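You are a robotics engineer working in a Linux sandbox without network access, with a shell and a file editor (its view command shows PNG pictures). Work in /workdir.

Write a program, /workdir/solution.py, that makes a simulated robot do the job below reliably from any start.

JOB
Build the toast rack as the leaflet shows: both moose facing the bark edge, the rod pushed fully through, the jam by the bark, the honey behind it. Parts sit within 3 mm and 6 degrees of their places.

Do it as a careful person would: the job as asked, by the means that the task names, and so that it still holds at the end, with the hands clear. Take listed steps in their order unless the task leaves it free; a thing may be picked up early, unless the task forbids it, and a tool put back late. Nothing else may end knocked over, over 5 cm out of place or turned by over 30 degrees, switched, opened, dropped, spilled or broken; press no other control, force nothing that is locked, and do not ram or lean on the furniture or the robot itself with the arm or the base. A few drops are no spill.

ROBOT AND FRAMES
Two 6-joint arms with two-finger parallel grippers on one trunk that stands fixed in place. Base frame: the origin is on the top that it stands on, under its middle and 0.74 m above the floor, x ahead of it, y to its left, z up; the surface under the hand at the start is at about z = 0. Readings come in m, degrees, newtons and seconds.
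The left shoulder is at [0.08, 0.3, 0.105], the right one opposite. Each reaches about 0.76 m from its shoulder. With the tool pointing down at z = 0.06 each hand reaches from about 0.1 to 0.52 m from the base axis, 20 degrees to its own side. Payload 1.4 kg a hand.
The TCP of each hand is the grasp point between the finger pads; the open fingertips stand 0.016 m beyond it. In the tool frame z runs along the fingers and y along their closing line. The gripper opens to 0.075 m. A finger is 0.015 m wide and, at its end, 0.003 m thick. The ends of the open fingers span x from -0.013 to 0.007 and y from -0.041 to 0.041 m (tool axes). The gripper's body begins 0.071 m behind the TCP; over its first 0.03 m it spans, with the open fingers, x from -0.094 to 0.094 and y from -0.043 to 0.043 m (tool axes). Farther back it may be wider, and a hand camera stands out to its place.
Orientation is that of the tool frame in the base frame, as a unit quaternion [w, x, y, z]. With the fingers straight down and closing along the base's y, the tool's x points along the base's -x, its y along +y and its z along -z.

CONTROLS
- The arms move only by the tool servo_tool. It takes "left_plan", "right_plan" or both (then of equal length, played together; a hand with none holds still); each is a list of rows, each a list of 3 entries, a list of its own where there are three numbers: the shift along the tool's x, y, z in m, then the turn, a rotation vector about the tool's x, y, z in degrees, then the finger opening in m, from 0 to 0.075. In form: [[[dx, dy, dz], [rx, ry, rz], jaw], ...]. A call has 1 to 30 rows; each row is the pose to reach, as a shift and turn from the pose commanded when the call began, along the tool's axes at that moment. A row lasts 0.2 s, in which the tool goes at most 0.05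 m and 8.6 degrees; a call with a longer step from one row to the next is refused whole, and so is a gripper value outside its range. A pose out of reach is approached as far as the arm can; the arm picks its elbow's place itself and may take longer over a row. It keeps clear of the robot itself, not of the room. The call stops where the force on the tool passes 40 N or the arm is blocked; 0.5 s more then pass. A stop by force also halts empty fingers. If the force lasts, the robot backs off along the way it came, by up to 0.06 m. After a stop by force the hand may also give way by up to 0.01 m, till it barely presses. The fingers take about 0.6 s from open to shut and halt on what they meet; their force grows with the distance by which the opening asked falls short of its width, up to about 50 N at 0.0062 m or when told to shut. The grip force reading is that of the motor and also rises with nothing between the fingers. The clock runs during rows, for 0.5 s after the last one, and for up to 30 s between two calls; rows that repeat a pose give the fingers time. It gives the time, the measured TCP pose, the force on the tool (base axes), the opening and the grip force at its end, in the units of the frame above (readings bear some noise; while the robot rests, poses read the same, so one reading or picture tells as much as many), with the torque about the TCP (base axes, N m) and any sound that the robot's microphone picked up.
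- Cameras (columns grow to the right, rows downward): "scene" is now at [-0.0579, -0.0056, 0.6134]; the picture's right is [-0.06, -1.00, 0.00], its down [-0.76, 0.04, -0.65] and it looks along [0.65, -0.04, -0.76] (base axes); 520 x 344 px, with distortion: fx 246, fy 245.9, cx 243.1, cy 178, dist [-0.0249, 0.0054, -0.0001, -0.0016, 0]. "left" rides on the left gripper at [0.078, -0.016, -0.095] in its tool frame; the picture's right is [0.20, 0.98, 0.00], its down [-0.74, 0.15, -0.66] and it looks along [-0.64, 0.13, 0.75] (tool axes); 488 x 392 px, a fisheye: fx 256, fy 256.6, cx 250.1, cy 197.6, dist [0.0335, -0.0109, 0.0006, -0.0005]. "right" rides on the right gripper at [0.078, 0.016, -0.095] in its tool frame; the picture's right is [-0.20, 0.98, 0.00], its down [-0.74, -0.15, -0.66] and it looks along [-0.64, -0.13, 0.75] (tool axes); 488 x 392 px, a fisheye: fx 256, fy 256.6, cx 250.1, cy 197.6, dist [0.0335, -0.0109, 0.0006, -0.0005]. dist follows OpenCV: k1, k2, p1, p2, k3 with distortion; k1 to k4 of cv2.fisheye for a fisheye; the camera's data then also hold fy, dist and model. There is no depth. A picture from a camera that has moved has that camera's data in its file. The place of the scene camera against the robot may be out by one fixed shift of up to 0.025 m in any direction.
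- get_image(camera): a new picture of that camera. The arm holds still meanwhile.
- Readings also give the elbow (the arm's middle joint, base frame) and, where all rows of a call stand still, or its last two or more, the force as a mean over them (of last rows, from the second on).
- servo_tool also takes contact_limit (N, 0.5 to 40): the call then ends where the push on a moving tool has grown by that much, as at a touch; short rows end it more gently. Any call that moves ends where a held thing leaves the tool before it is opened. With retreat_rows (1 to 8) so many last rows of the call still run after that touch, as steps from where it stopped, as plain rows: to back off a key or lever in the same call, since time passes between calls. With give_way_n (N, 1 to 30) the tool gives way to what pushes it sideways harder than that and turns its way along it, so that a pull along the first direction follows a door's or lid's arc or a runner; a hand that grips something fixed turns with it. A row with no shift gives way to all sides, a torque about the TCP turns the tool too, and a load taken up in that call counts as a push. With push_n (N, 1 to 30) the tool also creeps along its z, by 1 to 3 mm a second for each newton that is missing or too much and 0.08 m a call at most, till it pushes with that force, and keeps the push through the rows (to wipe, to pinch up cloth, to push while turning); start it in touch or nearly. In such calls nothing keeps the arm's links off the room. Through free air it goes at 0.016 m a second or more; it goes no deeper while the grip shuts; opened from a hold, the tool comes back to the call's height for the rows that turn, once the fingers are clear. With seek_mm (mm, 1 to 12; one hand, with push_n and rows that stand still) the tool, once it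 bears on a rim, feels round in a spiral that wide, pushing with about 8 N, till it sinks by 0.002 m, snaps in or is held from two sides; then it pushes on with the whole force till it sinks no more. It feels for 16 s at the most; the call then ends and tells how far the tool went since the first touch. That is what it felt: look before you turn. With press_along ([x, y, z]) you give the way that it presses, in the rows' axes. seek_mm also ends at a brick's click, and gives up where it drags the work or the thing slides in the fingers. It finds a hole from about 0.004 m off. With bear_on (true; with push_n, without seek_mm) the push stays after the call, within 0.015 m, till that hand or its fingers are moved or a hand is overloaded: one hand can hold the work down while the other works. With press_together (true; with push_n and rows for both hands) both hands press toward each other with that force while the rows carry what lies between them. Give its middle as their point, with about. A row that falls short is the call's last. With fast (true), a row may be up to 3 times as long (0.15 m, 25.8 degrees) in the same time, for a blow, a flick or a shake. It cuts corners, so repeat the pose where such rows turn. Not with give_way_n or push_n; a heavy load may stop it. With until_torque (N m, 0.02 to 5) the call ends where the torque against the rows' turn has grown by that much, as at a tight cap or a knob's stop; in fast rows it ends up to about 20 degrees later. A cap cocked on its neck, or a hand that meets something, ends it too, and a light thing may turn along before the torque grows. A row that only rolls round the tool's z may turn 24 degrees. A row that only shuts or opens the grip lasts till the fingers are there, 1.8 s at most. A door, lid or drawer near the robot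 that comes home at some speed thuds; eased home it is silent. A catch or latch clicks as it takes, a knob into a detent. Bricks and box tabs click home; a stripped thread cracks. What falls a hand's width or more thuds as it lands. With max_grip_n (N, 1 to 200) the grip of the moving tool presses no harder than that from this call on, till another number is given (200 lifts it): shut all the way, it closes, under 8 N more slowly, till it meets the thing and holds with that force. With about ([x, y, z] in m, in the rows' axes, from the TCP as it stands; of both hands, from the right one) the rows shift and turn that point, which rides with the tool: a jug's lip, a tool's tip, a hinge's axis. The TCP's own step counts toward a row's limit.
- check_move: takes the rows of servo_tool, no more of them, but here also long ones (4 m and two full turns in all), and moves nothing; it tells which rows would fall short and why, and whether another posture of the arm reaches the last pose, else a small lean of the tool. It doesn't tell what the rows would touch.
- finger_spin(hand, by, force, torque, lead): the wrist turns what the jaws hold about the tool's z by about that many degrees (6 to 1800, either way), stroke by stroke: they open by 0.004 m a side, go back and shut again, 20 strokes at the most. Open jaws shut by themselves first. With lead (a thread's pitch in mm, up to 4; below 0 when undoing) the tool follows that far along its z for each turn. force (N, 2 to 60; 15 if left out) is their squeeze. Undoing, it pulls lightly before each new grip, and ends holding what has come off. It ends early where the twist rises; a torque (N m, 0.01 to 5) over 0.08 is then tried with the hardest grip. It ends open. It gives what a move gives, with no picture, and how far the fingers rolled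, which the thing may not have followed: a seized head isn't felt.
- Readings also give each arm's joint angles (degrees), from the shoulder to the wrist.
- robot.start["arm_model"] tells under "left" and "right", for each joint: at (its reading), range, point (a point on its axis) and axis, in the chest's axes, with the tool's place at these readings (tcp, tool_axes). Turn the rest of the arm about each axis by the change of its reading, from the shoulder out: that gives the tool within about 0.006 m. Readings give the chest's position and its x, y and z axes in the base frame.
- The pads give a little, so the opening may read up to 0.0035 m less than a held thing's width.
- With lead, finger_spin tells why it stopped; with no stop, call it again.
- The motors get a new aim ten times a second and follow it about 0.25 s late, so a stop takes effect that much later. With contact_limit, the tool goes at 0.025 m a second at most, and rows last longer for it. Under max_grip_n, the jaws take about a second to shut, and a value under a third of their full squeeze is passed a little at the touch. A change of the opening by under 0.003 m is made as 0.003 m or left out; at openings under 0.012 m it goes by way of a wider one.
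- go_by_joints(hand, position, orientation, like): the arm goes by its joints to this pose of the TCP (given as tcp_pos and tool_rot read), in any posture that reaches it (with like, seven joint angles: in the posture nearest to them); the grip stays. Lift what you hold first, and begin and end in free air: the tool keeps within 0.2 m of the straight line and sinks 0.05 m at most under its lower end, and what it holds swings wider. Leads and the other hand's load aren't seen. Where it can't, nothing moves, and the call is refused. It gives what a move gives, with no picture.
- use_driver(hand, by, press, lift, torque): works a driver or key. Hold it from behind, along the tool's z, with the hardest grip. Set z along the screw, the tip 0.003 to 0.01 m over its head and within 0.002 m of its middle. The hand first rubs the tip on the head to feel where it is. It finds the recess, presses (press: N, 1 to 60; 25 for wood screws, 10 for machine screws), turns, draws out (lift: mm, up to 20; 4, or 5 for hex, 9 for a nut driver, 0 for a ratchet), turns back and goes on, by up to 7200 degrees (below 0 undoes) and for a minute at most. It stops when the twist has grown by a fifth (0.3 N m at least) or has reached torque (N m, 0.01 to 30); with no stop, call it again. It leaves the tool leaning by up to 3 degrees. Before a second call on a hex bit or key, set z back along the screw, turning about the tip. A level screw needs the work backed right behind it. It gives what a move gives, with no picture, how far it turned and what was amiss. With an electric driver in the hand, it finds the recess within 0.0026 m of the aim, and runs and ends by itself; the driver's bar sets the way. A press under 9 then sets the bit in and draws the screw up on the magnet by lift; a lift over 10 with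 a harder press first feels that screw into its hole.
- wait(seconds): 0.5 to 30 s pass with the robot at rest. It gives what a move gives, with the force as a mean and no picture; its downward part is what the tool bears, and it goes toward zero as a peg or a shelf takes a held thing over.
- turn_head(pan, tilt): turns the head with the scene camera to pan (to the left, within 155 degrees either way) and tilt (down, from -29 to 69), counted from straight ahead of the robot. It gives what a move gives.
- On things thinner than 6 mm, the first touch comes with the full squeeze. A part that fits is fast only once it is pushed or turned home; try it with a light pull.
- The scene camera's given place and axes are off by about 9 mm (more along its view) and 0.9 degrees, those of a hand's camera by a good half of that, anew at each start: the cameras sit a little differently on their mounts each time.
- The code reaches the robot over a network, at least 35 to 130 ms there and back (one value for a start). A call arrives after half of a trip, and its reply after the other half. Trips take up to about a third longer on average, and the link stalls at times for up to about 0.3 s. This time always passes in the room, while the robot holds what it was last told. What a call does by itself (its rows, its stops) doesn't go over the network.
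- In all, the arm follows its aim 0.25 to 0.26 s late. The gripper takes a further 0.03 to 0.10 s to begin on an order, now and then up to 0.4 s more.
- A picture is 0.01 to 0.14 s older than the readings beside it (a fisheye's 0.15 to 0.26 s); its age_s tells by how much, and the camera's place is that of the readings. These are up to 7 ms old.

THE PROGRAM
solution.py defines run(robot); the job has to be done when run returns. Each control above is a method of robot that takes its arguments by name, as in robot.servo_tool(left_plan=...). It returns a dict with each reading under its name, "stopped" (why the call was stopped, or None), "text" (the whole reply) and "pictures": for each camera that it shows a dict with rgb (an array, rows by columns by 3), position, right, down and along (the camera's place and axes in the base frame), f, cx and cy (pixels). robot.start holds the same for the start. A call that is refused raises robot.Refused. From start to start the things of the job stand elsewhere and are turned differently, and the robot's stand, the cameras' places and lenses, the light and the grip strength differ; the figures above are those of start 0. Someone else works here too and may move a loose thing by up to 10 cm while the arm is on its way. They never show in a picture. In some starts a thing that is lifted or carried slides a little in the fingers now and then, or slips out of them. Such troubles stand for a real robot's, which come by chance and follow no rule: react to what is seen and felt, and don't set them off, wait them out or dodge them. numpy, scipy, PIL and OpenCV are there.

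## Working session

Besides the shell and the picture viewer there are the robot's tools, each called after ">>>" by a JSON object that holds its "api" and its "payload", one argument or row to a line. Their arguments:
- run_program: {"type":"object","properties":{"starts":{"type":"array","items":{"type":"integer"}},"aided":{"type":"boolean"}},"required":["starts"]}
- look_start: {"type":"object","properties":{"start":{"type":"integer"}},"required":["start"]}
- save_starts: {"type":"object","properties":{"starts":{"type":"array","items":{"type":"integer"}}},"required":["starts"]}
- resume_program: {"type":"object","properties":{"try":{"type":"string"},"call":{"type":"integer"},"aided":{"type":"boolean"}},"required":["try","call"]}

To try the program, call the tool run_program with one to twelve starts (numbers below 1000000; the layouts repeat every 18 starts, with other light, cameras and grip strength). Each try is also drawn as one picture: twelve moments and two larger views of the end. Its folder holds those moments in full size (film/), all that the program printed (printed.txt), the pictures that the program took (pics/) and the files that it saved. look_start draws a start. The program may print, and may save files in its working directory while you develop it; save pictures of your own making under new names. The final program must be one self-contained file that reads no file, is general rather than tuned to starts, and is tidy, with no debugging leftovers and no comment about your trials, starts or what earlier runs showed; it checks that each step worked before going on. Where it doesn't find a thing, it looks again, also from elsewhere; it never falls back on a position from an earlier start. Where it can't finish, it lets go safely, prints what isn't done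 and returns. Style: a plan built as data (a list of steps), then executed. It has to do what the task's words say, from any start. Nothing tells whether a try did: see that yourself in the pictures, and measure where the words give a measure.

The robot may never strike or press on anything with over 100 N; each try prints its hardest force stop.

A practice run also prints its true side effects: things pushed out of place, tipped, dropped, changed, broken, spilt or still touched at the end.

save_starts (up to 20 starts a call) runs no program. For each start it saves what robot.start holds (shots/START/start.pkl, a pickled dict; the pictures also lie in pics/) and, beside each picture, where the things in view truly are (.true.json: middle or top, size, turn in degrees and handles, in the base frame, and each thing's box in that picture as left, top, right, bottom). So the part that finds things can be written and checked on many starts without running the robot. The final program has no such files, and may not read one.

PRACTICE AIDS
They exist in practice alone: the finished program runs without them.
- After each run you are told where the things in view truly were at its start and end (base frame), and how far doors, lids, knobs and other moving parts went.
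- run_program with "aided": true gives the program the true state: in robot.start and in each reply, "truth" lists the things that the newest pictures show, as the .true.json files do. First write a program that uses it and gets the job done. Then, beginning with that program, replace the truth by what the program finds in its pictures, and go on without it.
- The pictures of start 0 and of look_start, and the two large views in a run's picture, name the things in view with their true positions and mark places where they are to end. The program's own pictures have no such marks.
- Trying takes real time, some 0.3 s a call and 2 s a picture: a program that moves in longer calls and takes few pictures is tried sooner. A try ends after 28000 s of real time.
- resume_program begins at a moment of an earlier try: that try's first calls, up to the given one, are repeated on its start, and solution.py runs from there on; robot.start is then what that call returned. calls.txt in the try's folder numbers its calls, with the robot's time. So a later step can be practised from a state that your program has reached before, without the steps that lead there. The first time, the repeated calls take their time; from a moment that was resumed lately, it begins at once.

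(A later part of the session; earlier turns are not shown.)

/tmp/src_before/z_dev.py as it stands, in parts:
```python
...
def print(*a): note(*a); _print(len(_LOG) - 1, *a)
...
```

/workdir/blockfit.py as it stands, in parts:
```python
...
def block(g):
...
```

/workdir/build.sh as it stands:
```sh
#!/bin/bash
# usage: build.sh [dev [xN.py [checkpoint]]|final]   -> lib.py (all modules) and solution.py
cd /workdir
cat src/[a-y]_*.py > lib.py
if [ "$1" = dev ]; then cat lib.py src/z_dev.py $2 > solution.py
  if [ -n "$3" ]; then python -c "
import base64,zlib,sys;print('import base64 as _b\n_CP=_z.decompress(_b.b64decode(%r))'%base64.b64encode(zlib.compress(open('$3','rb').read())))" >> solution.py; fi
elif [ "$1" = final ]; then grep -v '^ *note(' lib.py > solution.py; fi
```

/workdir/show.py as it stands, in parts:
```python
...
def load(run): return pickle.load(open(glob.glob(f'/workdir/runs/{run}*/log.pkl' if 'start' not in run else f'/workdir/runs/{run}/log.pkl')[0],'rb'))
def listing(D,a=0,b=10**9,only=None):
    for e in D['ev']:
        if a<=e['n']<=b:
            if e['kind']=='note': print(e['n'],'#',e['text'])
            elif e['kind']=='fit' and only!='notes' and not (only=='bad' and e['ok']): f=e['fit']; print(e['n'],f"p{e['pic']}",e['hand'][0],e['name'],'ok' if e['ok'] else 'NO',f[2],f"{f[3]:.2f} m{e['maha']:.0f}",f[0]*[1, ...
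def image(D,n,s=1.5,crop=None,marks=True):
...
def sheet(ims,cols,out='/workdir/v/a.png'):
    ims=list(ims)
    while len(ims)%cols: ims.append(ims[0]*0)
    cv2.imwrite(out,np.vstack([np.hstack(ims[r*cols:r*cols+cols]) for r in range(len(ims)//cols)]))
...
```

```bash
cd /workdir; ls runs/035_start85; cat runs/035_start85/printed.txt | head; cat > judge.py <<'E'
import numpy as np,sys
# start: block(x,y,yaw); panels (x,y,z,yaw)*7; rod; jam; honey  (mm, from the reported end truth)
D={
80:"347 22 -93|350 65 73 -3,343 -65 66 177,345 -39 76 177,346 -13 86 177,347 13 76 -3,349 38 66 -3,341 -91 73 -3|346 -19 44|324 121 45|383 117 45",
81:"339 203 -97|326 91 73 -7,343 219 66 -7,340 194 76 -7,336 168 86 173,333 142 76 -7,330 116 66 -7,346 245 73 -7|336 162 44|324 304 45|381 296 45",
82:"343 8 -72|331 48 73 18,371 -75 66 -162,363 -50 76 -162,355 -25 86 -162,347 0 76 18,339 24 66 18,379 -99 73 18|357 -31 44|286 92 45|341 110 45",
83:"315 115 -90|315 2 73 0,316 132 66 0,316 106 76 0,316 80 86 180,316 54 76 0,315 28 66 180,317 157 73 -1|316 74 44|287 212 45|346 213 45",
84:"336 46 -94|340 88 73 -4,331 -41 66 176,333 -15 76 176,335 11 86 -4,337 37 76 176,339 63 66 176,329 -67 73 -4|334 5 44|315 145 45|373 141 45",
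85:"331 13 -64|314 52 73 26,370 -65 66 -154,359 -41 76 -155,348 -18 86 -154,336 6 76 26,325 29 66 26,381 -88 73 26|350 -23 44|263 88 45|315 114 45",
86:"338 9 -88|338 52 73 2,343 -78 66 -178,342 -52 76 -178,341 -26 86 -178,340 0 76 2,339 25 66 2,343 -104 73 2|341 -32 44|307 105 45|365 108 45",
87:"306 121 -87|312 8 73 3,306 137 66 2,310 59 76 -177,309 85 86 -177,308 111 76 -177,311 33 66 -177,306 163 73 3|309 79 44|273 217 45|332 219 45",
88:"338 9 -84|335 51 73 6,348 -78 66 -174,345 -52 76 -174,343 -26 86 6,340 0 76 6,338 25 66 5,350 -104 73 6|343 -32 44|301 102 45|359 109 45",
89:"303 13 -92|306 56 73 -2,302 -74 66 178,303 -48 76 178,303 -22 86 178,304 4 76 178,305 30 66 -2,301 -100 73 -2|303 -28 44|278 112 45|337 110 45",
90:"340 -2 -85|337 40 73 5,348 -89 66 -175,346 -63 76 -175,344 -38 86 5,342 -12 76 5,340 14 66 5,350 -115 73 5|344 -43 44|303 92 45|362 98 45",
91:"275 168 -97|262 56 73 -7,279 185 66 -7,269 107 76 -7,272 133 86 173,276 159 76 173,266 82 66 173,281 211 73 -7|271 127 44|259 268 45|317 261 45",
}
for s,t in D.items():
    b,p,r,j,h=t.split('|'); f=lambda x:np.array(x.split(),float); b=f(b); a=np.radians(b[2]+90); R=np.array([[np.cos(a),np.sin(a)],[-np.sin(a),np.cos(a)]])
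    loc=lambda v:np.r_[R@(v[:2]-b[:2]),v[2]]
    P=sorted((f(x) for x in p.split(',')),key=lambda v:-loc(v)[1])
    want=np.array([(1,42.5-26*k,z) for k,z in enumerate((73,66,76,86,76,66,73))])
    e=np.linalg.norm(np.array([loc(v) for v in P])-want,axis=1).max()
    print(s,'panel err %.1f'%e,'moose yaw',[P[k][3]-b[2]-90 for k in (0,6)],'rod',loc(f(r)).round(1),'jam',loc(f(j)).round(1),'honey',loc(f(h)).round(1))
E
python judge.py
```

```text
calls.txt
film
film.png
pics
printed.txt
solution.py
Setback at 'thread the rod through the panels': the rod caught on a panel
The toast rack is built.
80 panel err 1.1 moose yaw [np.float64(0.0), np.float64(0.0)] rod [  1.1 -41.   44. ] jam [-28.1  97.7  45. ] honey [31.  96.8 45. ]
81 panel err 1.3 moose yaw [np.float64(0.0), np.float64(0.0)] rod [  2.  -41.1  44. ] jam [-27.2  98.4  45. ] honey [30.4 97.4 45. ]
82 panel err 0.8 moose yaw [np.float64(0.0), np.float64(0.0)] rod [  1.3 -41.4  44. ] jam [-28.3  97.5  45. ] honey [29.6 97.6 45. ]
83 panel err 1.1 moose yaw [np.float64(-1.0), np.float64(0.0)] rod [  1. -41.  44.] jam [-28.  97.  45.] honey [31. 98. 45.]
84 panel err 1.0 moose yaw [np.float64(0.0), np.float64(0.0)] rod [  0.9 -41.   44. ] jam [-27.9  97.3  45. ] honey [30.3 97.3 45. ]
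85 panel err 1.1 moose yaw [np.float64(0.0), np.float64(0.0)] rod [  1.3 -40.7  44. ] jam [-28.2  97.2  45. ] honey [29.9 97.8 45. ]
86 panel err 1.0 moose yaw [np.float64(0.0), np.float64(0.0)] rod [  1.6 -41.1  44. ] jam [-27.6  97.   45. ] honey [30.4 98.  45. ]
87 panel err 1.3 moose yaw [np.float64(0.0), np.float64(0.0)] rod [  0.8 -42.1  44. ] jam [-27.9  97.6  45. ] honey [31.1 96.5 45. ]
88 panel err 0.9 moose yaw [np.float64(0.0), np.float64(0.0)] rod [  0.7 -41.3  44. ] jam [-27.1  96.4  45. ] honey [31.3 97.3 45. ]
89 panel err 1.3 moose yaw [np.float64(0.0), np.float64(0.0)] rod [  1.4 -41.   44. ] jam [-28.4  98.1  45. ] honey [30.6 98.1 45. ]
90 panel err 0.9 moose yaw [np.float64(0.0), np.float64(0.0)] rod [  0.4 -41.2  44. ] jam [-28.7  96.9  45. ] honey [30.6 97.7 45. ]
91 panel err 1.3 moose yaw [np.float64(0.0), np.float64(0.0)] rod [  1.  -41.2  44. ] jam [-28.1  97.3  45. ] honey [30.4 97.4 45. ]
```

View /workdir/runs/035_start85/film.png

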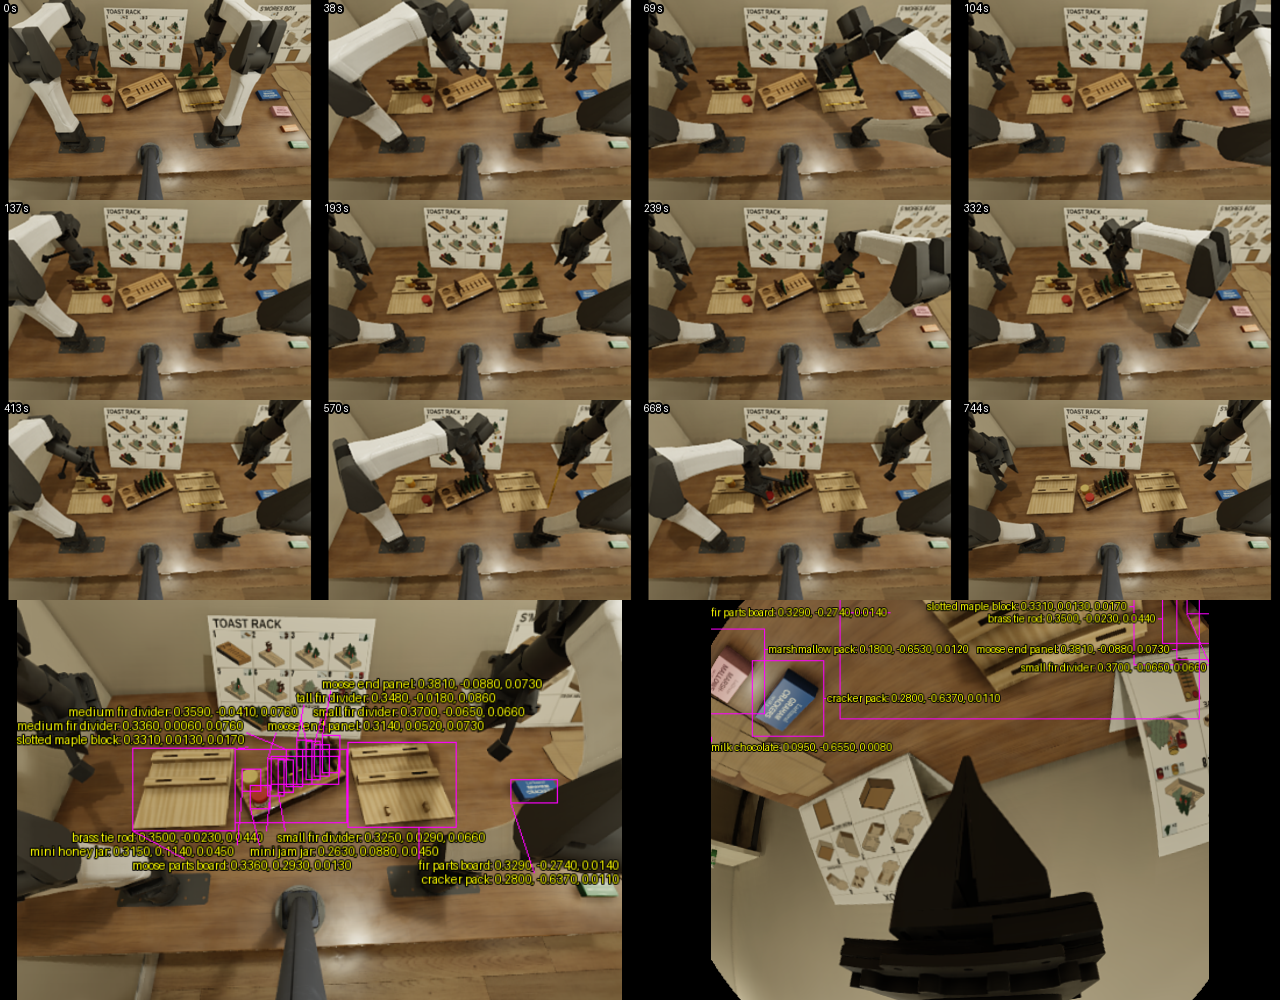

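```bash
cd /workdir; head -3 runs/035_start88/calls.txt | cut -c1-300; ls runs/035_start88/pics | wc -l; grep -c . runs/035_start88/calls.txt; grep -v 'wait\|get_image' runs/035_start88/calls.txt | tail -45 | cut -c1-170
```

```text
1 2.0 s servo_tool
2 3.7 s servo_tool
3 6.3 s servo_tool
248
447
355 526.7 s servo_tool
358 533.8 s servo_tool
359 534.9 s servo_tool
362 538.6 s servo_tool
365 541.0 s servo_tool
368 543.5 s servo_tool
371 545.5 s servo_tool
372 546.7 s servo_tool
373 548.6 s servo_tool
374 549.7 s servo_tool
375 551.5 s servo_tool
378 557.6 s servo_tool
381 561.6 s servo_tool
384 564.5 s servo_tool
385 566.4 s servo_tool
386 567.7 s servo_tool
387 572.5 s servo_tool
390 579.1 s servo_tool
391 580.4 s servo_tool
394 584.2 s servo_tool
397 587.1 s servo_tool
398 588.7 s servo_tool
399 591.2 s servo_tool
400 595.0 s servo_tool
401 596.2 s servo_tool
402 597.9 s servo_tool
405 601.8 s servo_tool
408 606.3 s servo_tool
411 612.4 s servo_tool
412 615.5 s servo_tool
415 619.2 s servo_tool
418 621.6 s servo_tool
421 624.0 s servo_tool
424 626.3 s servo_tool
427 630.2 s servo_tool
428 631.2 s servo_tool
429 633.3 s servo_tool
432 638.5 s servo_tool
433 642.8 s servo_tool
436 648.6 s servo_tool
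439 655.5 s servo_tool
440 659.0 s servo_tool
443 663.7 s servo_tool
446 666.2 s servo_tool
447 670.5 s servo_tool
```

```bash
cd /workdir; ./build.sh dev x0.py; cat show.py | head -30
```

```text
"""show.py RUN [list A B] | [pics n1 n2 ..] """
import sys,pickle,numpy as np,cv2,glob
np.set_printoptions(precision=1,suppress=True,linewidth=220)
def load(run): return pickle.load(open(glob.glob(f'/workdir/runs/{run}*/log.pkl' if 'start' not in run else f'/workdir/runs/{run}/log.pkl')[0],'rb'))
def listing(D,a=0,b=10**9,only=None):
    for e in D['ev']:
        if a<=e['n']<=b:
            if e['kind']=='note': print(e['n'],'#',e['text'])
            elif e['kind']=='fit' and only!='notes' and not (only=='bad' and e['ok']): f=e['fit']; print(e['n'],f"p{e['pic']}",e['hand'][0],e['name'],'ok' if e['ok'] else 'NO',f[2],f"{f[3]:.2f} m{e['maha']:.0f}",f[0]*[1,1,1,57.3,57.3,57.3])
def image(D,n,s=1.5,crop=None,marks=True):
    p=list(D['log'][n][2]['pictures'].values())[0]; im=(255*(p['rgb'][:,:,::-1]/255.)**0.7).astype(np.uint8); im=cv2.resize(im,None,fx=s,fy=s,interpolation=cv2.INTER_CUBIC)
    last={}
    for e in D['ev']:
        if e['kind']=='fit' and e['pic']==n and 'px' in e: last[e['name']]=e
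    for e in last.values() if marks else []:
        for x,o,f in zip(e['px'],e['off'],e['found']):
            c=((0,255,0) if e['ok'] else (0,255,255)) if f and abs(o)<.9 else (0,0,255)
            cv2.circle(im,tuple(np.round((x+.5)*s-.5).astype(int).tolist()),1 if s>2 else 0,c,-1 if s>2 else 2)
    im=np.ascontiguousarray(im[::-1,::-1])
    if crop: im=np.ascontiguousarray(im[int(crop[1]*s):int(crop[3]*s),int(crop[0]*s):int(crop[2]*s)])
    cv2.putText(im,str(n),(5,22),0,0.7,(0,255,255),2); return im
def sheet(ims,cols,out='/workdir/v/a.png'):
    ims=list(ims)
    while len(ims)%cols: ims.append(ims[0]*0)
    cv2.imwrite(out,np.vstack([np.hstack(ims[r*cols:r*cols+cols]) for r in range(len(ims)//cols)]))
def allpics(D,a=0,b=10**9): return [i for i,e in enumerate(D['log']) if e[0]=='get_image' and a<=i<=b]
if __name__=='__main__':
    D=load(sys.argv[1]); m=sys.argv[2]; a=[int(x) for x in sys.argv[3:]]
    if m in('list','notes','bad'): listing(D,*a,only=m)
    elif m=='range': ids=allpics(D,*a); c=3 if len(ids)<=6 else 4 if len(ids)<=12 else 5; sheet([image(D,n,{3:1.2,4:.9,5:.75}[c]) for n in ids],c)
```

>>> {"api": "run_program", "payload": {
  "starts": [85,88,91]
}}

```text
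start 85: the program ran to its end; ended at 818 s after 524 calls; force stops 0; side effects: none; picture: runs/036_start85/film.png
truly, at the start (base frame, m): slotted maple block middle [0.332, 0.011, 0.017], turned -64.0 degrees; moose end panel middle [0.34, 0.351, 0.065], turned -90.0 degrees; small fir divider middle [0.33, -0.216, 0.058], turned -86.0 degrees; medium fir divider middle [0.415, -0.21, 0.068], turned -86.0 degrees; tall fir divider middle [0.426, 0.235, 0.078], turned -90.0 degrees; medium fir divider middle [0.422, -0.326, 0.068], turned -86.0 degrees; small fir divider middle [0.337, -0.331, 0.058], turned -86.0 degrees; moose end panel middle [0.341, 0.235, 0.065], turned -90.0 degrees; brass tie rod middle [0.235, -0.28, 0.027], turned -86.0 degrees; mini jam jar middle [0.264, 0.204, 0.035], turned -145.0 degrees; mini honey jar middle [0.383, 0.31, 0.035], turned -177.0 degrees; moose parts board middle [0.336, 0.293, 0.013], turned -90.0 degrees; fir parts board middle [0.329, -0.274, 0.014], turned -86.0 degrees; leaflet middle [0.6, 0.004, 0.133], turned -95.0 degrees; cracker pack middle [0.28, -0.637, 0.011], turned -88.0 degrees; marshmallow pack middle [0.18, -0.653, 0.012], turned -94.0 degrees
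truly, at the end (base frame, m): slotted maple block middle [0.331, 0.013, 0.017], turned -64.0 degrees; moose end panel middle [0.314, 0.052, 0.073], turned 26.0 degrees; small fir divider middle [0.37, -0.065, 0.066], turned -154.0 degrees; medium fir divider middle [0.359, -0.041, 0.076], turned -154.0 degrees; tall fir divider middle [0.348, -0.018, 0.086], turned -154.0 degrees; medium fir divider middle [0.337, 0.005, 0.076], turned 26.0 degrees; small fir divider middle [0.325, 0.029, 0.066], turned 26.0 degrees; moose end panel middle [0.382, -0.088, 0.073], turned 26.0 degrees; brass tie rod middle [0.35, -0.023, 0.044], turned -64.0 degrees; mini jam jar middle [0.263, 0.088, 0.045], turned -100.0 degrees; mini honey jar middle [0.315, 0.114, 0.045], turned 168.0 degrees; moose parts board middle [0.336, 0.293, 0.013], turned -90.0 degrees; fir parts board middle [0.329, -0.274, 0.014], turned -86.0 degrees; cracker pack middle [0.28, -0.637, 0.011], turned -88.0 degrees; marshmallow pack middle [0.18, -0.653, 0.012], turned -94.0 degrees; milk chocolate middle [0.095, -0.655, 0.008], turned -87.0 degrees
383 Setback at 'thread the rod through the panels': the rod caught on a panel
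524 The toast rack is built.
cpu 49 calls 525 time 818

start 88: the program ran to its end; ended at 669 s after 453 calls; force stops 0; side effects: none; picture: runs/036_start88/film.png
truly, at the start (base frame, m): slotted maple block middle [0.338, 0.009, 0.017], turned -84.0 degrees; moose end panel middle [0.349, 0.337, 0.065], turned -90.0 degrees; small fir divider middle [0.329, -0.215, 0.058], turned -88.0 degrees; medium fir divider middle [0.414, -0.211, 0.068], turned -88.0 degrees; tall fir divider middle [0.435, 0.221, 0.078], turned -90.0 degrees; medium fir divider middle [0.419, -0.327, 0.068], turned -88.0 degrees; small fir divider middle [0.334, -0.331, 0.058], turned -88.0 degrees; moose end panel middle [0.35, 0.221, 0.065], turned -90.0 degrees; brass tie rod middle [0.233, -0.277, 0.027], turned -88.0 degrees; mini jam jar middle [0.298, 0.361, 0.035], turned 76.0 degrees; mini honey jar middle [0.172, 0.194, 0.022], turned -96.0 degrees; moose parts board middle [0.345, 0.279, 0.013], turned -90.0 degrees; fir parts board middle [0.327, -0.273, 0.014], turned -88.0 degrees; leaflet middle [0.605, 0.007, 0.133], turned -90.0 degrees; cracker pack middle [0.28, -0.637, 0.011], turned -88.0 degrees; marshmallow pack middle [0.18, -0.653, 0.012], turned -94.0 degrees
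truly, at the end (base frame, m): slotted maple block middle [0.338, 0.009, 0.017], turned -84.0 degrees; moose end panel middle [0.335, 0.051, 0.073], turned 6.0 degrees; small fir divider middle [0.348, -0.078, 0.066], turned -174.0 degrees; medium fir divider middle [0.346, -0.052, 0.076], turned -175.0 degrees; tall fir divider middle [0.343, -0.027, 0.086], turned 6.0 degrees; medium fir divider middle [0.341, 0.0, 0.076], turned 6.0 degrees; small fir divider middle [0.337, 0.025, 0.066], turned 6.0 degrees; moose end panel middle [0.35, -0.104, 0.073], turned 6.0 degrees; brass tie rod middle [0.343, -0.032, 0.044], turned -85.0 degrees; mini jam jar middle [0.3, 0.102, 0.045], turned 112.0 degrees; mini honey jar middle [0.359, 0.108, 0.045], turned 43.0 degrees; moose parts board middle [0.345, 0.279, 0.013], turned -90.0 degrees; fir parts board middle [0.327, -0.273, 0.014], turned -88.0 degrees; cracker pack middle [0.28, -0.637, 0.011], turned -88.0 degrees; marshmallow pack middle [0.18, -0.653, 0.012], turned -94.0 degrees; milk chocolate middle [0.095, -0.655, 0.008], turned -87.0 degrees
377 Setback at 'set the honey into the well behind it': the fingers missed the honey
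453 The toast rack is built.
cpu 47 calls 454 time 669

start 91: the program ran to its end; ended at 656 s after 420 calls; force stops 0; side effects: none; picture: runs/036_start91/film.png
truly, at the start (base frame, m): slotted maple block middle [0.275, 0.168, 0.017], turned -97.0 degrees; moose end panel middle [0.29, 0.498, 0.065], turned -90.0 degrees; small fir divider middle [0.271, -0.069, 0.058], turned -96.0 degrees; medium fir divider middle [0.356, -0.078, 0.068], turned -96.0 degrees; tall fir divider middle [0.375, 0.382, 0.078], turned -90.0 degrees; medium fir divider middle [0.344, -0.193, 0.068], turned -96.0 degrees; small fir divider middle [0.259, -0.184, 0.058], turned -96.0 degrees; moose end panel middle [0.29, 0.382, 0.065], turned -90.0 degrees; brass tie rod middle [0.166, -0.116, 0.027], turned -96.0 degrees; mini jam jar middle [0.222, 0.419, 0.035], turned 60.0 degrees; mini honey jar middle [0.434, 0.419, 0.029], turned -171.0 degrees; moose parts board middle [0.285, 0.44, 0.013], turned -90.0 degrees; fir parts board middle [0.26, -0.126, 0.014], turned -96.0 degrees; cracker pack middle [0.23, -0.487, 0.011], turned -88.0 degrees; brown pizza box left lid wing middle [0.333, -0.612, 0.002], turned to 0.0 degrees (shut 90.0, open 0.0); marshmallow pack middle [0.13, -0.503, 0.012], turned -94.0 degrees
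truly, at the end (base frame, m): slotted maple block middle [0.275, 0.168, 0.017], turned -97.0 degrees; moose end panel middle [0.262, 0.056, 0.073], turned -7.0 degrees; small fir divider middle [0.278, 0.184, 0.066], turned -8.0 degrees; medium fir divider middle [0.268, 0.108, 0.076], turned -7.0 degrees; tall fir divider middle [0.272, 0.133, 0.086], turned 173.0 degrees; medium fir divider middle [0.276, 0.159, 0.076], turned -7.0 degrees; small fir divider middle [0.265, 0.082, 0.066], turned 173.0 degrees; moose end panel middle [0.282, 0.21, 0.073], turned -7.0 degrees; brass tie rod middle [0.271, 0.127, 0.044], turned -97.0 degrees; mini jam jar middle [0.259, 0.268, 0.045], turned 14.0 degrees; mini honey jar middle [0.318, 0.262, 0.045], turned -165.0 degrees; moose parts board middle [0.285, 0.44, 0.013], turned -90.0 degrees; cracker pack middle [0.23, -0.487, 0.011], turned -88.0 degrees; marshmallow pack middle [0.13, -0.503, 0.012], turned -94.0 degrees; brown pizza box left back ear middle [0.226, -0.602, 0.002], turned to 0.0 degrees (shut 90.0, open 0.0); fir parts board middle [0.26, -0.126, 0.014], turned -96.0 degrees
truly, parts that move: brown pizza box left lid wing turns from 90 (shut) to 0 (open) degrees: 0 at the start, 0 to 0 on the way, 0 at the end; brown pizza box left back ear turns from 90 (shut) to 0 (open) degrees: 0 at the start, 0 to 0 on the way, 0 at the end
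420 The toast rack is built.
cpu 36 calls 421 time 656
```

```bash
cd /workdir; python show.py 036_start85 notes 335 470 | cut -c1-170; echo; python show.py 036_start88 notes 365 430 | cut -c1-170; python show.py 036_start91 notes | grep -n 'STOP\|take' | cut -c1-170
```

```text
335 # hover 0 0 [-0.6 -0.1 -0.5  0.  -0.1  0.2]
336 # down 14.37 [1.5, 1.5, 3.7]
336 # height -0.37
340 # placed second moose ['second moose'] [-0.   0.2  1.  -0.2 -0.1 -0.1]
340 # take rod 0.95 right [ -0.   -5.8 -12.6] [0.  1.  0.3] 18.0 block
344 # before ['rod']
347 # at ['rod'] [-0.8  0.1  0.1 -0.1 -0.4 -0. ]
348 # shut 17.5
359 # helper ['block', 'second moose', 'rod', 'second moose', 'rod']
362 # rod [-0.8  1.9 -0.1 -0.5  0.2  0.2]
365 # rod [ 1.7 -2.5  0.4  0.1  0.2 -0.3]
368 # rod [-0.5 -0.4  0.7  0.3 -0.  -0.1]
372 # rod 20 6.45 [2.3, -5.8, 0.6]
383 # Setback at 'thread the rod through the panels': the rod caught on a panel
412 # helper ['block', 'second moose', 'block', 'second moose', 'rod']
415 # rod [ 0.8  2.8 -1.7 -0.7  0.2 -0.1]
418 # rod [-0.1  1.3  0.3 -0.2  0.3 -0.1]
421 # rod [ 0.8 -0.4 -0.3 -0.3 -0.1 -0.3]
425 # rod 20 20.0 [1.7, -0.2, -1.4]
428 # rod 50 50.02 [-0.4, 0.0, -1.0]
431 # rod 82 83.81 [1.1, -0.1, -0.7]
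434 # rod 115 114.65 [1.2, -0.5, -0.5]
438 # left ['rod'] [  0.8   0.1 -57.4   0.1  -0.   -0. ]
446 # push 6.0 [0.6 0.  2.8]
451 # pushed ['rod'] [-0.9  0.5 -0.1  0.   0.1 -0. ]
454 # pushed ['rod', 'block'] [-0.9  0.5 -0.1  0.   0.  -0. ]
454 # take jam 0.77 left [ 0.  0. 20.] [ 0.  0. -1.] 42.6 block
459 # before ['jam']
462 # at ['jam'] [1.6 0.2 1.  0.1 0.  0.1]
463 # shut 41.0
468 # way in ['block', 'jam']

367 # before ['honey']
368 # STOP 10 (left hand): the force on the tool changed by as much as  []
370 # at ['honey'] [-22.9   6.  -23.5   0.1   0.7   0.6]
371 # STOP 3 (left hand): the force on the tool changed by as much as w []
373 # at ['honey'] [-22.7   6.6 -23.1  -0.2   0.7   0.9]
374 # STOP 3 (left hand): the force on the tool changed by as much as w []
376 # at ['honey'] [-22.1   7.1 -23.2   0.2   0.7   1.1]
376 # shut 68.7
377 # Setback at 'set the honey into the well behind it': the fingers missed the honey
383 # take honey 0.01 left [  0.   0. -10.] [-0.  -1.   0.3] 42.6 None
386 # before ['honey']
389 # at ['honey'] [ 0.3  1.4 -0.1 -0.3  0.1 -0.1]
390 # shut 41.7
392 # pass (array([335. ,  50.5, 222.2]), array([ 0.,  0., 20.]), array([ 0.7,  0.1, -0.7]), 'block')
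399 # before ['honey']
402 # at ['honey'] [ 0.1  1.3 -0.2 -0.1 -0.5  0.1]
403 # shut 41.1
416 # second opinion True 2 [ 0.9 -0.  -0.5 -0.3  0.7 -0. ]
420 # way in ['block', 'honey']
423 # hover 0 0 [-3.1  0.7  1.7  0.1  0.6 -0. ]
426 # hover 0 0 [-0.1  1.2  0.6  0.5 -0.3 -0.1]
429 # hover 0 0 [ 3.4 -2.7 -2.  -0.3 -0.1 -0.3]
3:86 # take second moose 1 left [ 0.  0. 49.] [ 0.1  0.  -1. ] 6.0 block
11:109 # STOP 11 (left hand): the force on the tool changed by as much as  []
15:113 # take first small fir 1 left [ 0.  0. 70.] [ 0.2  0.  -1. ] 6.0 block
26:139 # take second small fir 1 right [ 0.  0. 46.] [-0.4  0.  -0.9] 6.0 block
33:159 # STOP 11 (right hand): the force on the tool changed by as much as []
37:163 # take second medium fir 1 left [ 0.  0. 82.] [ 0.7  0.  -0.7] 6.0 block
47:187 # take first medium fir 1 left [ 0.  0. 64.] [ 0.4  0.  -0.9] 6.0 block
56:212 # STOP 11 (left hand): the force on the tool changed by as much as  []
60:216 # take tall fir 1 left [ 0.  0. 82.] [-0.4  0.  -0.9] 6.0 block
71:242 # take first moose 1 left [ 0.  0. 49.] [-0.4  0.  -0.9] 6.0 moose board
80:262 # take first moose 0.7 left [-22.   0.  67.] [ 0.1  0.  -1. ] 6.0 block
92:291 # take rod 0.63 right [  1.8 -10.5 -13.8] [-0.2  1.   0.3] 18.0 block
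107:361 # take jam 0.8 left [ 0.  0. 20.] [-0.  0. -1.] 42.6 block
113:379 # STOP 7 (left hand): the force on the tool changed by as much as w []
118:384 # take honey 0.71 left [ 0.  0. 20.] [-0.1 -0.2 -1. ] 42.6 block
124:401 # STOP 11 (left hand): the force on the tool changed by as much as  []
```

```bash
cd /workdir; python show.py 036_start85 list 348 425 | cut -c1-150; python show.py 036_start85 range 350 383
```

```text
348 # shut 17.5
352 p352 r rod ok 81 0.93 m2 [-0.  -0.   0.1  3.4 -0.3 -0. ]
352 p352 r second moose NO 0 0.00 m0 [0. 0. 0. 0. 0. 0.]
352 p352 r tall fir NO 0 0.00 m0 [0. 0. 0. 0. 0. 0.]
352 p352 r first small fir NO 0 0.00 m0 [0. 0. 0. 0. 0. 0.]
352 p352 r first medium fir NO 0 0.00 m0 [0. 0. 0. 0. 0. 0.]
356 p356 l block ok 49 0.84 m2 [-2.2 -0.7 -0.8 -0.1  0.3  0.2]
356 p356 l second moose ok 81 0.67 m3 [ 0.5  0.3 -0.8 -0.   0.1  0.3]
356 p356 l rod ok 56 0.54 m8 [-1.5  1.1 -1.3 -2.8 -0.4  0.1]
356 p356 l first moose ok 35 0.95 m0 [ 0.   0.   0.1  0.   0.  -0. ]
356 p356 l tall fir ok 84 0.82 m1 [-0.1  0.   0.   0.1 -0.1 -0.1]
356 p356 l first small fir ok 65 0.79 m0 [-0.   0.1  0.1  0.  -0.   0. ]
356 p356 l second small fir ok 55 0.87 m1 [ 0.1 -0.1 -0.   0.   0.  -0. ]
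356 p356 l first medium fir ok 80 0.81 m0 [-0.1 -0.   0.  -0.   0.   0. ]
356 p356 l second medium fir ok 57 0.86 m0 [ 0.  0.  0. -0. -0. -0.]
359 p359 l block NO 10 0.62 m4 [-1.4 -1.  -2.9 -0.2  0.3  0. ]
359 p359 l second moose ok 114 0.97 m4 [-1.3  0.2 -2.1 -0.1  0.4  0.1]
359 p359 l rod ok 85 0.77 m1 [-0.9 -0.1  0.3  0.3 -0.   0. ]
359 p359 l first moose NO 0 0.00 m0 [0. 0. 0. 0. 0. 0.]
359 p359 l tall fir NO 6 0.14 m1 [ 0.2 -0.1 -0.1  0.1 -0.   0. ]
359 p359 l first small fir NO 75 0.72 m1 [ 0.1  0.1 -0.   0.1 -0.   0.1]
359 p359 l second small fir NO 0 0.00 m0 [0. 0. 0. 0. 0. 0.]
359 p359 l first medium fir NO 78 0.66 m1 [ 0.4 -0.2  0.1  0.1  0.   0. ]
359 p359 l second medium fir NO 0 0.00 m0 [0. 0. 0. 0. 0. 0.]
359 # helper ['block', 'second moose', 'rod', 'second moose', 'rod']
362 p362 l block NO 9 0.64 m3 [-0.9 -0.5 -0.6 -0.1  0.1  0. ]
362 p362 l second moose ok 114 0.98 m0 [ 0.1  0.1 -0.1 -0.   0.1  0. ]
362 p362 l rod ok 91 0.88 m2 [-1.1 -0.1  0.1 -0.1 -0.1  0.1]
362 p362 l first moose NO 0 0.00 m0 [0. 0. 0. 0. 0. 0.]
362 p362 l tall fir NO 4 0.09 m0 [ 0.1 -0.1  0.  -0.   0.   0. ]
362 p362 l first small fir NO 75 0.74 m1 [ 0.   0.1 -0.2  0.1 -0.   0.1]
362 p362 l second small fir NO 0 0.00 m0 [0. 0. 0. 0. 0. 0.]
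362 p362 l first medium fir NO 76 0.66 m1 [ 0.2 -0.1  0.   0.1  0.   0. ]
362 p362 l second medium fir NO 0 0.00 m0 [0. 0. 0. 0. 0. 0.]
362 # rod [-0.8  1.9 -0.1 -0.5  0.2  0.2]
365 p365 l block NO 9 0.64 m1 [-0.5 -0.4 -0.5 -0.1  0.1  0. ]
365 p365 l second moose ok 114 0.98 m0 [ 0.1  0.  -0.1  0.   0.1  0. ]
365 p365 l rod ok 103 0.95 m1 [-0.6 -0.6  0.2 -0.  -0.1  0.1]
365 p365 l first moose NO 0 0.00 m0 [0. 0. 0. 0. 0. 0.]
365 p365 l tall fir NO 5 0.11 m0 [ 0.1 -0.1  0.  -0.   0.   0. ]
365 p365 l first small fir ok 79 0.78 m1 [-0.1  0.1 -0.2  0.1 -0.   0.1]
365 p365 l second small fir NO 0 0.00 m0 [0. 0. 0. 0. 0. 0.]
365 p365 l first medium fir NO 79 0.69 m2 [ 0.3 -0.2  0.1  0.   0.  -0. ]
365 p365 l second medium fir NO 0 0.00 m0 [0. 0. 0. 0. 0. 0.]
365 # rod [ 1.7 -2.5  0.4  0.1  0.2 -0.3]
368 p368 l block NO 9 0.64 m1 [-0.4 -0.3 -0.3 -0.1  0.  -0. ]
368 p368 l second moose ok 115 0.99 m0 [ 0.1  0.1 -0.1  0.   0.   0. ]
368 p368 l rod ok 89 0.86 m1 [-0.6 -0.3  0.3  0.  -0.1  0.1]
368 p368 l first moose NO 0 0.00 m0 [0. 0. 0. 0. 0. 0.]
368 p368 l tall fir NO 5 0.12 m0 [ 0.1 -0.1 -0.   0.  -0.   0. ]
368 p368 l first small fir ok 75 0.75 m1 [ 0.1  0.  -0.   0.1 -0.   0.1]
368 p368 l second small fir NO 0 0.00 m0 [0. 0. 0. 0. 0. 0.]
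368 p368 l first medium fir NO 82 0.69 m2 [ 0.2 -0.2  0.1  0.   0.  -0. ]
368 p368 l second medium fir NO 0 0.00 m0 [0. 0. 0. 0. 0. 0.]
368 # rod [-0.5 -0.4  0.7  0.3 -0.  -0.1]
372 p372 r block NO 0 0.00 m0 [0. 0. 0. 0. 0. 0.]
372 p372 r second moose NO 0 0.00 m0 [0. 0. 0. 0. 0. 0.]
372 p372 r tall fir NO 0 0.00 m0 [0. 0. 0. 0. 0. 0.]
372 p372 r first small fir NO 0 0.00 m0 [0. 0. 0. 0. 0. 0.]
372 p372 r second small fir NO 0 0.00 m0 [0. 0. 0. 0. 0. 0.]
372 p372 r first medium fir NO 0 0.00 m0 [0. 0. 0. 0. 0. 0.]
372 p372 r second medium fir NO 0 0.00 m0 [0. 0. 0. 0. 0. 0.]
372 # rod 20 6.45 [2.3, -5.8, 0.6]
375 p375 l second moose NO 33 0.37 m16 [ 0.4  5.6 -6.4  1.3 -0.2 -0.3]
378 p378 l second moose NO 27 0.36 m31 [-1.5  8.3 -7.6  1.6  0.5  0.3]
381 p381 l second moose NO 32 0.35 m21 [-0.7  6.5 -6.1  1.4 -0.  -0.2]
383 # Setback at 'thread the rod through the panels': the rod caught on a panel
389 p389 l block ok 134 0.82 m1 [ 0.1  1.8 -0.3 -0.1  0.2  0.3]
389 p389 l tall fir ok 64 0.78 m1 [ 0.2  0.1  0.4  0.1 -0.1 -0.1]
392 p392 l first moose NO 67 0.54 m7 [ 1.9  3.9 -1.7  0.5 -0.   0. ]
395 p395 l first moose NO 59 0.45 m8 [ 0.8  1.5 -2.8  0.5  0.3  0.7]
398 p398 l first moose ok 90 0.74 m1 [-0.6 -0.9 -0.1 -0.1  0.1  0.4]
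401 p401 l second moose ok 57 0.86 m1 [ 0.8 -0.1  0.2 -0.   0.1  0.3]
405 p405 r rod ok 78 0.91 m4 [ 0.3 -1.4 -0.   3.7  0.7 -0. ]
405 p405 r second moose NO 0 0.00 m0 [0. 0. 0. 0. 0. 0.]
405 p405 r tall fir NO 0 0.00 m0 [0. 0. 0. 0. 0. 0.]
405 p405 r first small fir NO 0 0.00 m0 [0. 0. 0. 0. 0. 0.]
405 p405 r first medium fir NO 0 0.00 m0 [0. 0. 0. 0. 0. 0.]
409 p409 l block ok 56 0.95 m2 [-2.  -0.8 -0.4 -0.1  0.2 -0. ]
409 p409 l second moose ok 87 0.89 m1 [ 0.1 -0.1  0.2 -0.1  0.  -0.1]
409 p409 l rod NO 48 0.43 m3 [-1.8  1.  -1.4 -1.   0.   0.2]
409 p409 l first moose ok 93 0.92 m0 [ 0.1 -0.  -0.1  0.   0.  -0. ]
409 p409 l tall fir ok 71 0.84 m0 [-0.   0.   0.1  0.  -0.  -0.1]
409 p409 l first small fir ok 70 0.82 m0 [ 0.  0.  0.  0. -0.  0.]
409 p409 l second small fir ok 56 0.97 m0 [ 0. -0.  0.  0.  0.  0.]
409 p409 l first medium fir ok 80 0.82 m0 [-0. -0. -0.  0. -0. -0.]
409 p409 l second medium fir ok 51 0.89 m0 [ 0.  0.  0.  0. -0. -0.]
412 p412 l block ok 18 0.56 m4 [-1.6 -1.5 -1.7 -0.1  0.2 -0.2]
412 p412 l second moose ok 70 0.95 m4 [-1.1  0.4  0.4 -0.   0.  -0.1]
412 p412 l rod ok 116 0.89 m3 [-0.7  1.9 -1.1 -1.2  0.   0.2]
412 p412 l first moose ok 76 1.00 m1 [-0.2  0.  -0.3 -0.1  0.1  0.1]
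412 p412 l tall fir ok 37 0.97 m2 [-0.  -0.1 -0.1  0.1 -0.   0.1]
412 p412 l first small fir NO 34 0.47 m2 [-0.  -0.2 -0.   0.   0.   0. ]
412 p412 l second small fir ok 47 0.94 m1 [ 0.1  0.1  0.1 -0.  -0.1  0. ]
412 p412 l first medium fir ok 50 0.83 m2 [-0.1 -0.2 -0.1  0.  -0.   0.1]
412 p412 l second medium fir ok 24 0.92 m1 [ 0.   0.  -0.1 -0.  -0.   0. ]
412 # helper ['block', 'second moose', 'block', 'second moose', 'rod']
415 p415 l block ok 26 0.74 m2 [ 0.5  0.7 -0.   0.1 -0.   0. ]
415 p415 l second moose ok 73 0.99 m4 [ 0.1 -0.4  0.2 -0.  -0.1  0.1]
415 p415 l rod ok 112 0.85 m1 [ 0.2 -0.3 -0.5 -0.1  0.  -0.1]
415 p415 l first moose ok 79 1.00 m0 [-0.1  0.  -0.1 -0.   0.1  0. ]
415 p415 l tall fir ok 36 0.95 m0 [ 0. -0.  0.  0.  0. -0.]
415 p415 l first small fir NO 34 0.48 m0 [-0.1 -0.   0.   0.   0.   0. ]
415 p415 l second small fir ok 47 0.92 m1 [ 0.   0.   0.  -0.  -0.1  0. ]
415 p415 l first medium fir ok 50 0.86 m0 [-0.  -0.   0.1 -0.  -0.   0. ]
415 p415 l second medium fir ok 24 0.92 m0 [ 0.   0.  -0.1 -0.  -0.   0. ]
415 # rod [ 0.8  2.8 -1.7 -0.7  0.2 -0.1]
418 p418 l block ok 27 0.66 m0 [ 0.1  0.3 -0.3  0.1  0.   0. ]
418 p418 l second moose ok 72 0.99 m4 [-0.  -0.4  0.3 -0.  -0.   0. ]
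418 p418 l rod ok 121 0.88 m1 [-0.3  0.3 -0.1 -0.1  0.   0.1]
418 p418 l first moose ok 77 1.00 m0 [-0.1  0.  -0.1 -0.   0.1  0. ]
418 p418 l tall fir ok 36 0.95 m0 [ 0.  0.  0.  0.  0. -0.]
418 p418 l first small fir NO 33 0.49 m0 [ 0.  -0.   0.1  0.  -0.   0. ]
418 p418 l second small fir ok 48 0.92 m1 [ 0.   0.   0.1 -0.  -0.1  0. ]
418 p418 l first medium fir ok 50 0.86 m0 [ 0. -0.  0. -0.  0.  0.]
418 p418 l second medium fir ok 23 0.92 m0 [ 0.  0. -0. -0. -0. -0.]
418 # rod [-0.1  1.3  0.3 -0.2  0.3 -0.1]
421 p421 l block ok 27 0.68 m0 [ 0.1  0.2 -0.1  0.   0.   0. ]
421 p421 l second moose ok 74 0.99 m2 [-0.1 -0.3  0.2 -0.  -0.   0. ]
421 p421 l rod ok 114 0.84 m0 [-0.1 -0.4 -0.3 -0.   0.  -0. ]
421 p421 l first moose ok 73 1.00 m0 [-0.   0.  -0.1 -0.   0.1  0. ]
421 p421 l tall fir ok 37 0.97 m0 [ 0.1  0.   0.   0.   0.  -0. ]
421 p421 l first small fir NO 34 0.47 m0 [ 0.  -0.   0.1  0.   0.   0. ]
421 p421 l second small fir ok 43 0.91 m1 [ 0.   0.   0.1 -0.  -0.1  0. ]
421 p421 l first medium fir ok 52 0.85 m0 [ 0. -0.  0. -0. -0.  0.]
421 p421 l second medium fir ok 24 0.92 m0 [ 0.  0. -0. -0. -0. -0.]
421 # rod [ 0.8 -0.4 -0.3 -0.3 -0.1 -0.3]
425 p425 r block NO 0 0.00 m0 [0. 0. 0. 0. 0. 0.]
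425 p425 r first moose NO 0 0.00 m0 [0. 0. 0. 0. 0. 0.]
425 p425 r second moose NO 0 0.00 m0 [0. 0. 0. 0. 0. 0.]
425 p425 r tall fir NO 0 0.00 m0 [0. 0. 0. 0. 0. 0.]
425 p425 r first small fir NO 0 0.00 m0 [0. 0. 0. 0. 0. 0.]
425 p425 r second small fir NO 0 0.00 m0 [0. 0. 0. 0. 0. 0.]
425 p425 r first medium fir NO 0 0.00 m0 [0. 0. 0. 0. 0. 0.]
425 p425 r second medium fir NO 0 0.00 m0 [0. 0. 0. 0. 0. 0.]
425 # rod 20 20.0 [1.7, -0.2, -1.4]
```

View /workdir/v/a.png

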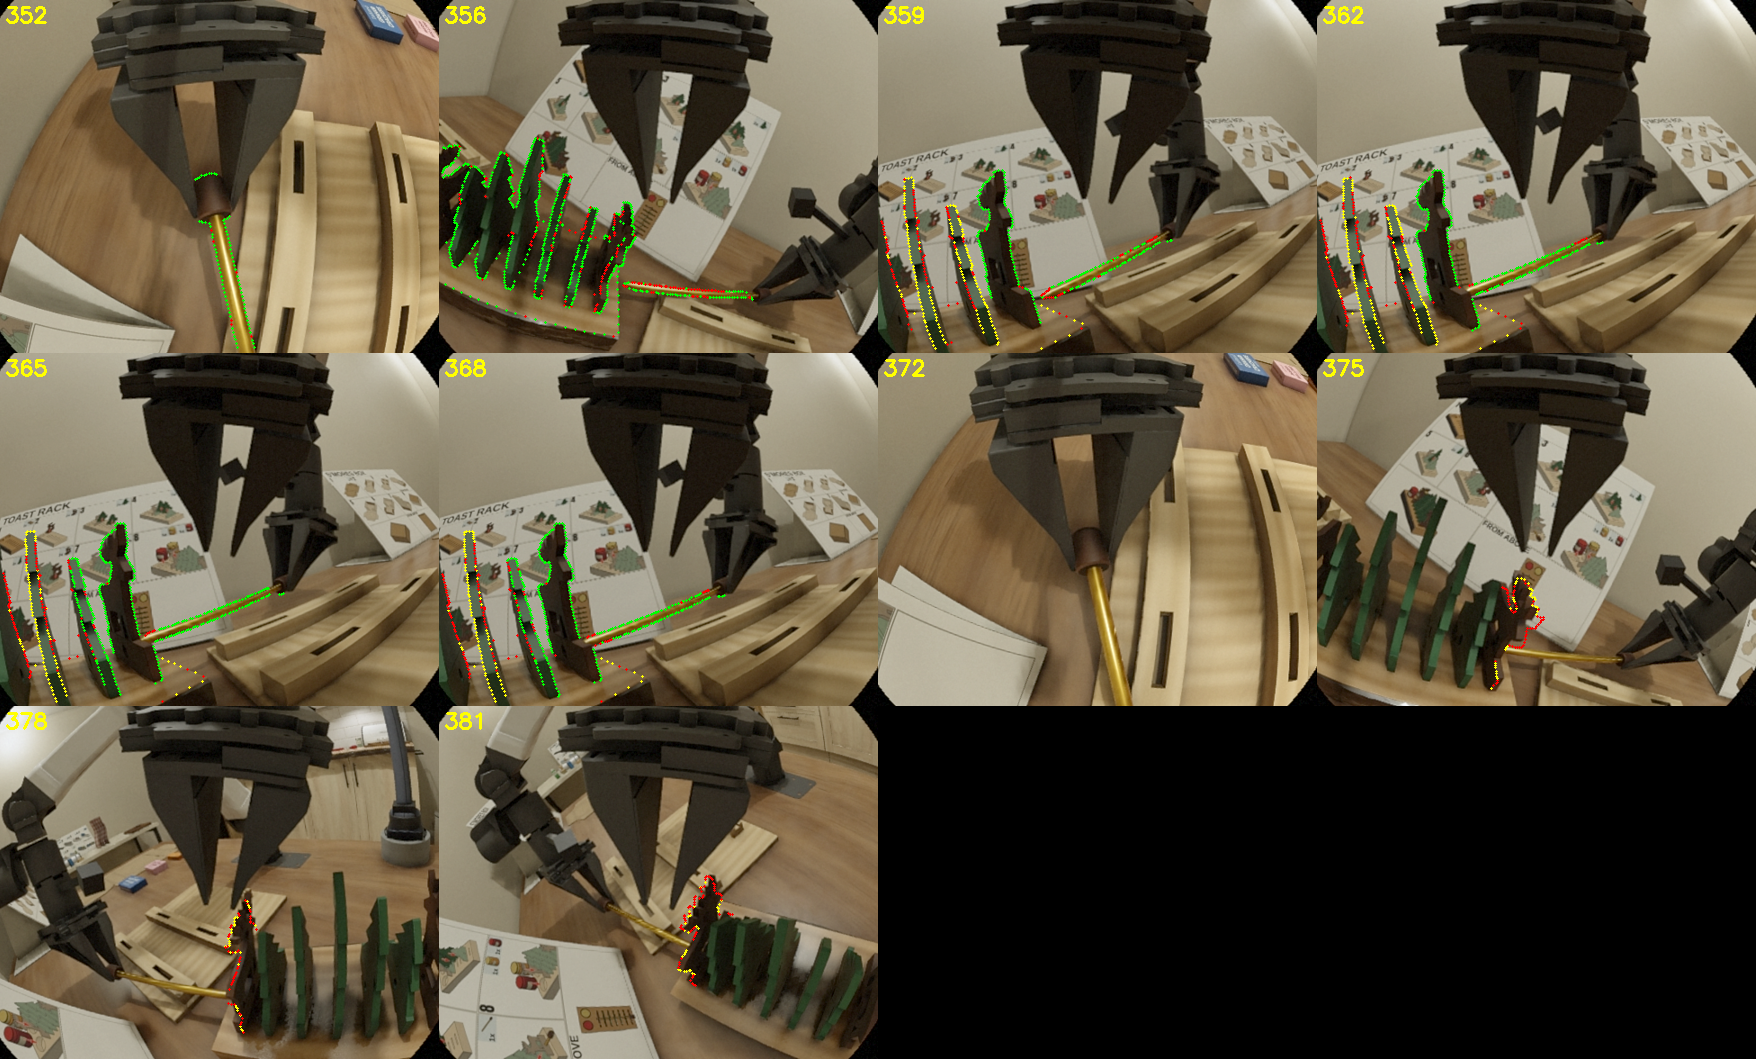

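```bash
cd /workdir; python - <<'E'
from show import *
D=load('036_start85')
ims=[image(D,356,4,(170,280,400,360)),image(D,356,4,(170,280,400,360),marks=False),image(D,368,4,(120,260,350,340)),image(D,368,4,(120,260,350,340),marks=False),image(D,409,4,(170,270,400,350)),image(D,375,4,(170,290,400,370),marks=False)]
sheet(ims,2,'/workdir/v/b.png')
D=load('036_start88')
sheet([image(D,n,1.0) for n in (367,370,376,386)],4,'/workdir/v/c.png')
for n in range(364,378):
    e=D['log'][n]
    if e[0]=='servo_tool': print(n,e[2]['left_tcp_pos'],e[2]['left_ft_force'],e[2]['left_torque'],e[2]['left_joint angles'],(e[2]['stopped'] or '')[:80])
listing(D,360,367,'notes')
E
```

```text
364 [0.1541, 0.1823, 0.0894] [-0.4, -0.9, 0.3] [-0.01, 0.0, 0.04] [87.0, -35.0, 0.0, 141.0, 71.3, 135.3, 78.7] 
365 [0.1542, 0.1828, 0.0894] [0.0, 0.2, -1.4] [0.02, 0.01, 0.01] [86.9, -35.2, 0.0, 141.1, 71.3, 135.3, 78.7] 
368 [0.1556, 0.183, 0.0574] [0.7, 1.0, 2.5] [0.02, 0.47, -0.03] [86.5, -34.3, 0.0, 148.1, 62.9, 135.5, 77.5] stopped in row 10 (left hand): the force on the tool changed by as much as was a
371 [0.1552, 0.1835, 0.0571] [1.9, 0.8, 5.6] [0.04, 0.85, 0.0] [86.7, -33.9, 0.0, 148.1, 63.2, 135.5, 77.7] stopped in row 3 (left hand): the force on the tool changed by as much as was as
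374 [0.1552, 0.1843, 0.0566] [1.0, 1.3, 3.1] [0.04, 0.57, -0.04] [86.4, -34.1, 0.0, 148.2, 63.0, 135.2, 77.0] stopped in row 3 (left hand): the force on the tool changed by as much as was as
377 [0.1551, 0.1844, 0.0568] [1.8, -0.4, 10.0] [0.12, 1.18, 0.01] [86.6, -34.6, 0.0, 148.4, 63.0, 135.3, 77.2] 
363 # placed jam ['jam'] [-0.4  0.1 -1.9  0.6  0.6 -0. ]
363 # take honey 0.01 left [0. 0. 4.] [-0.1 -0.7 -0.7] 42.6 None
367 # before ['honey']
```

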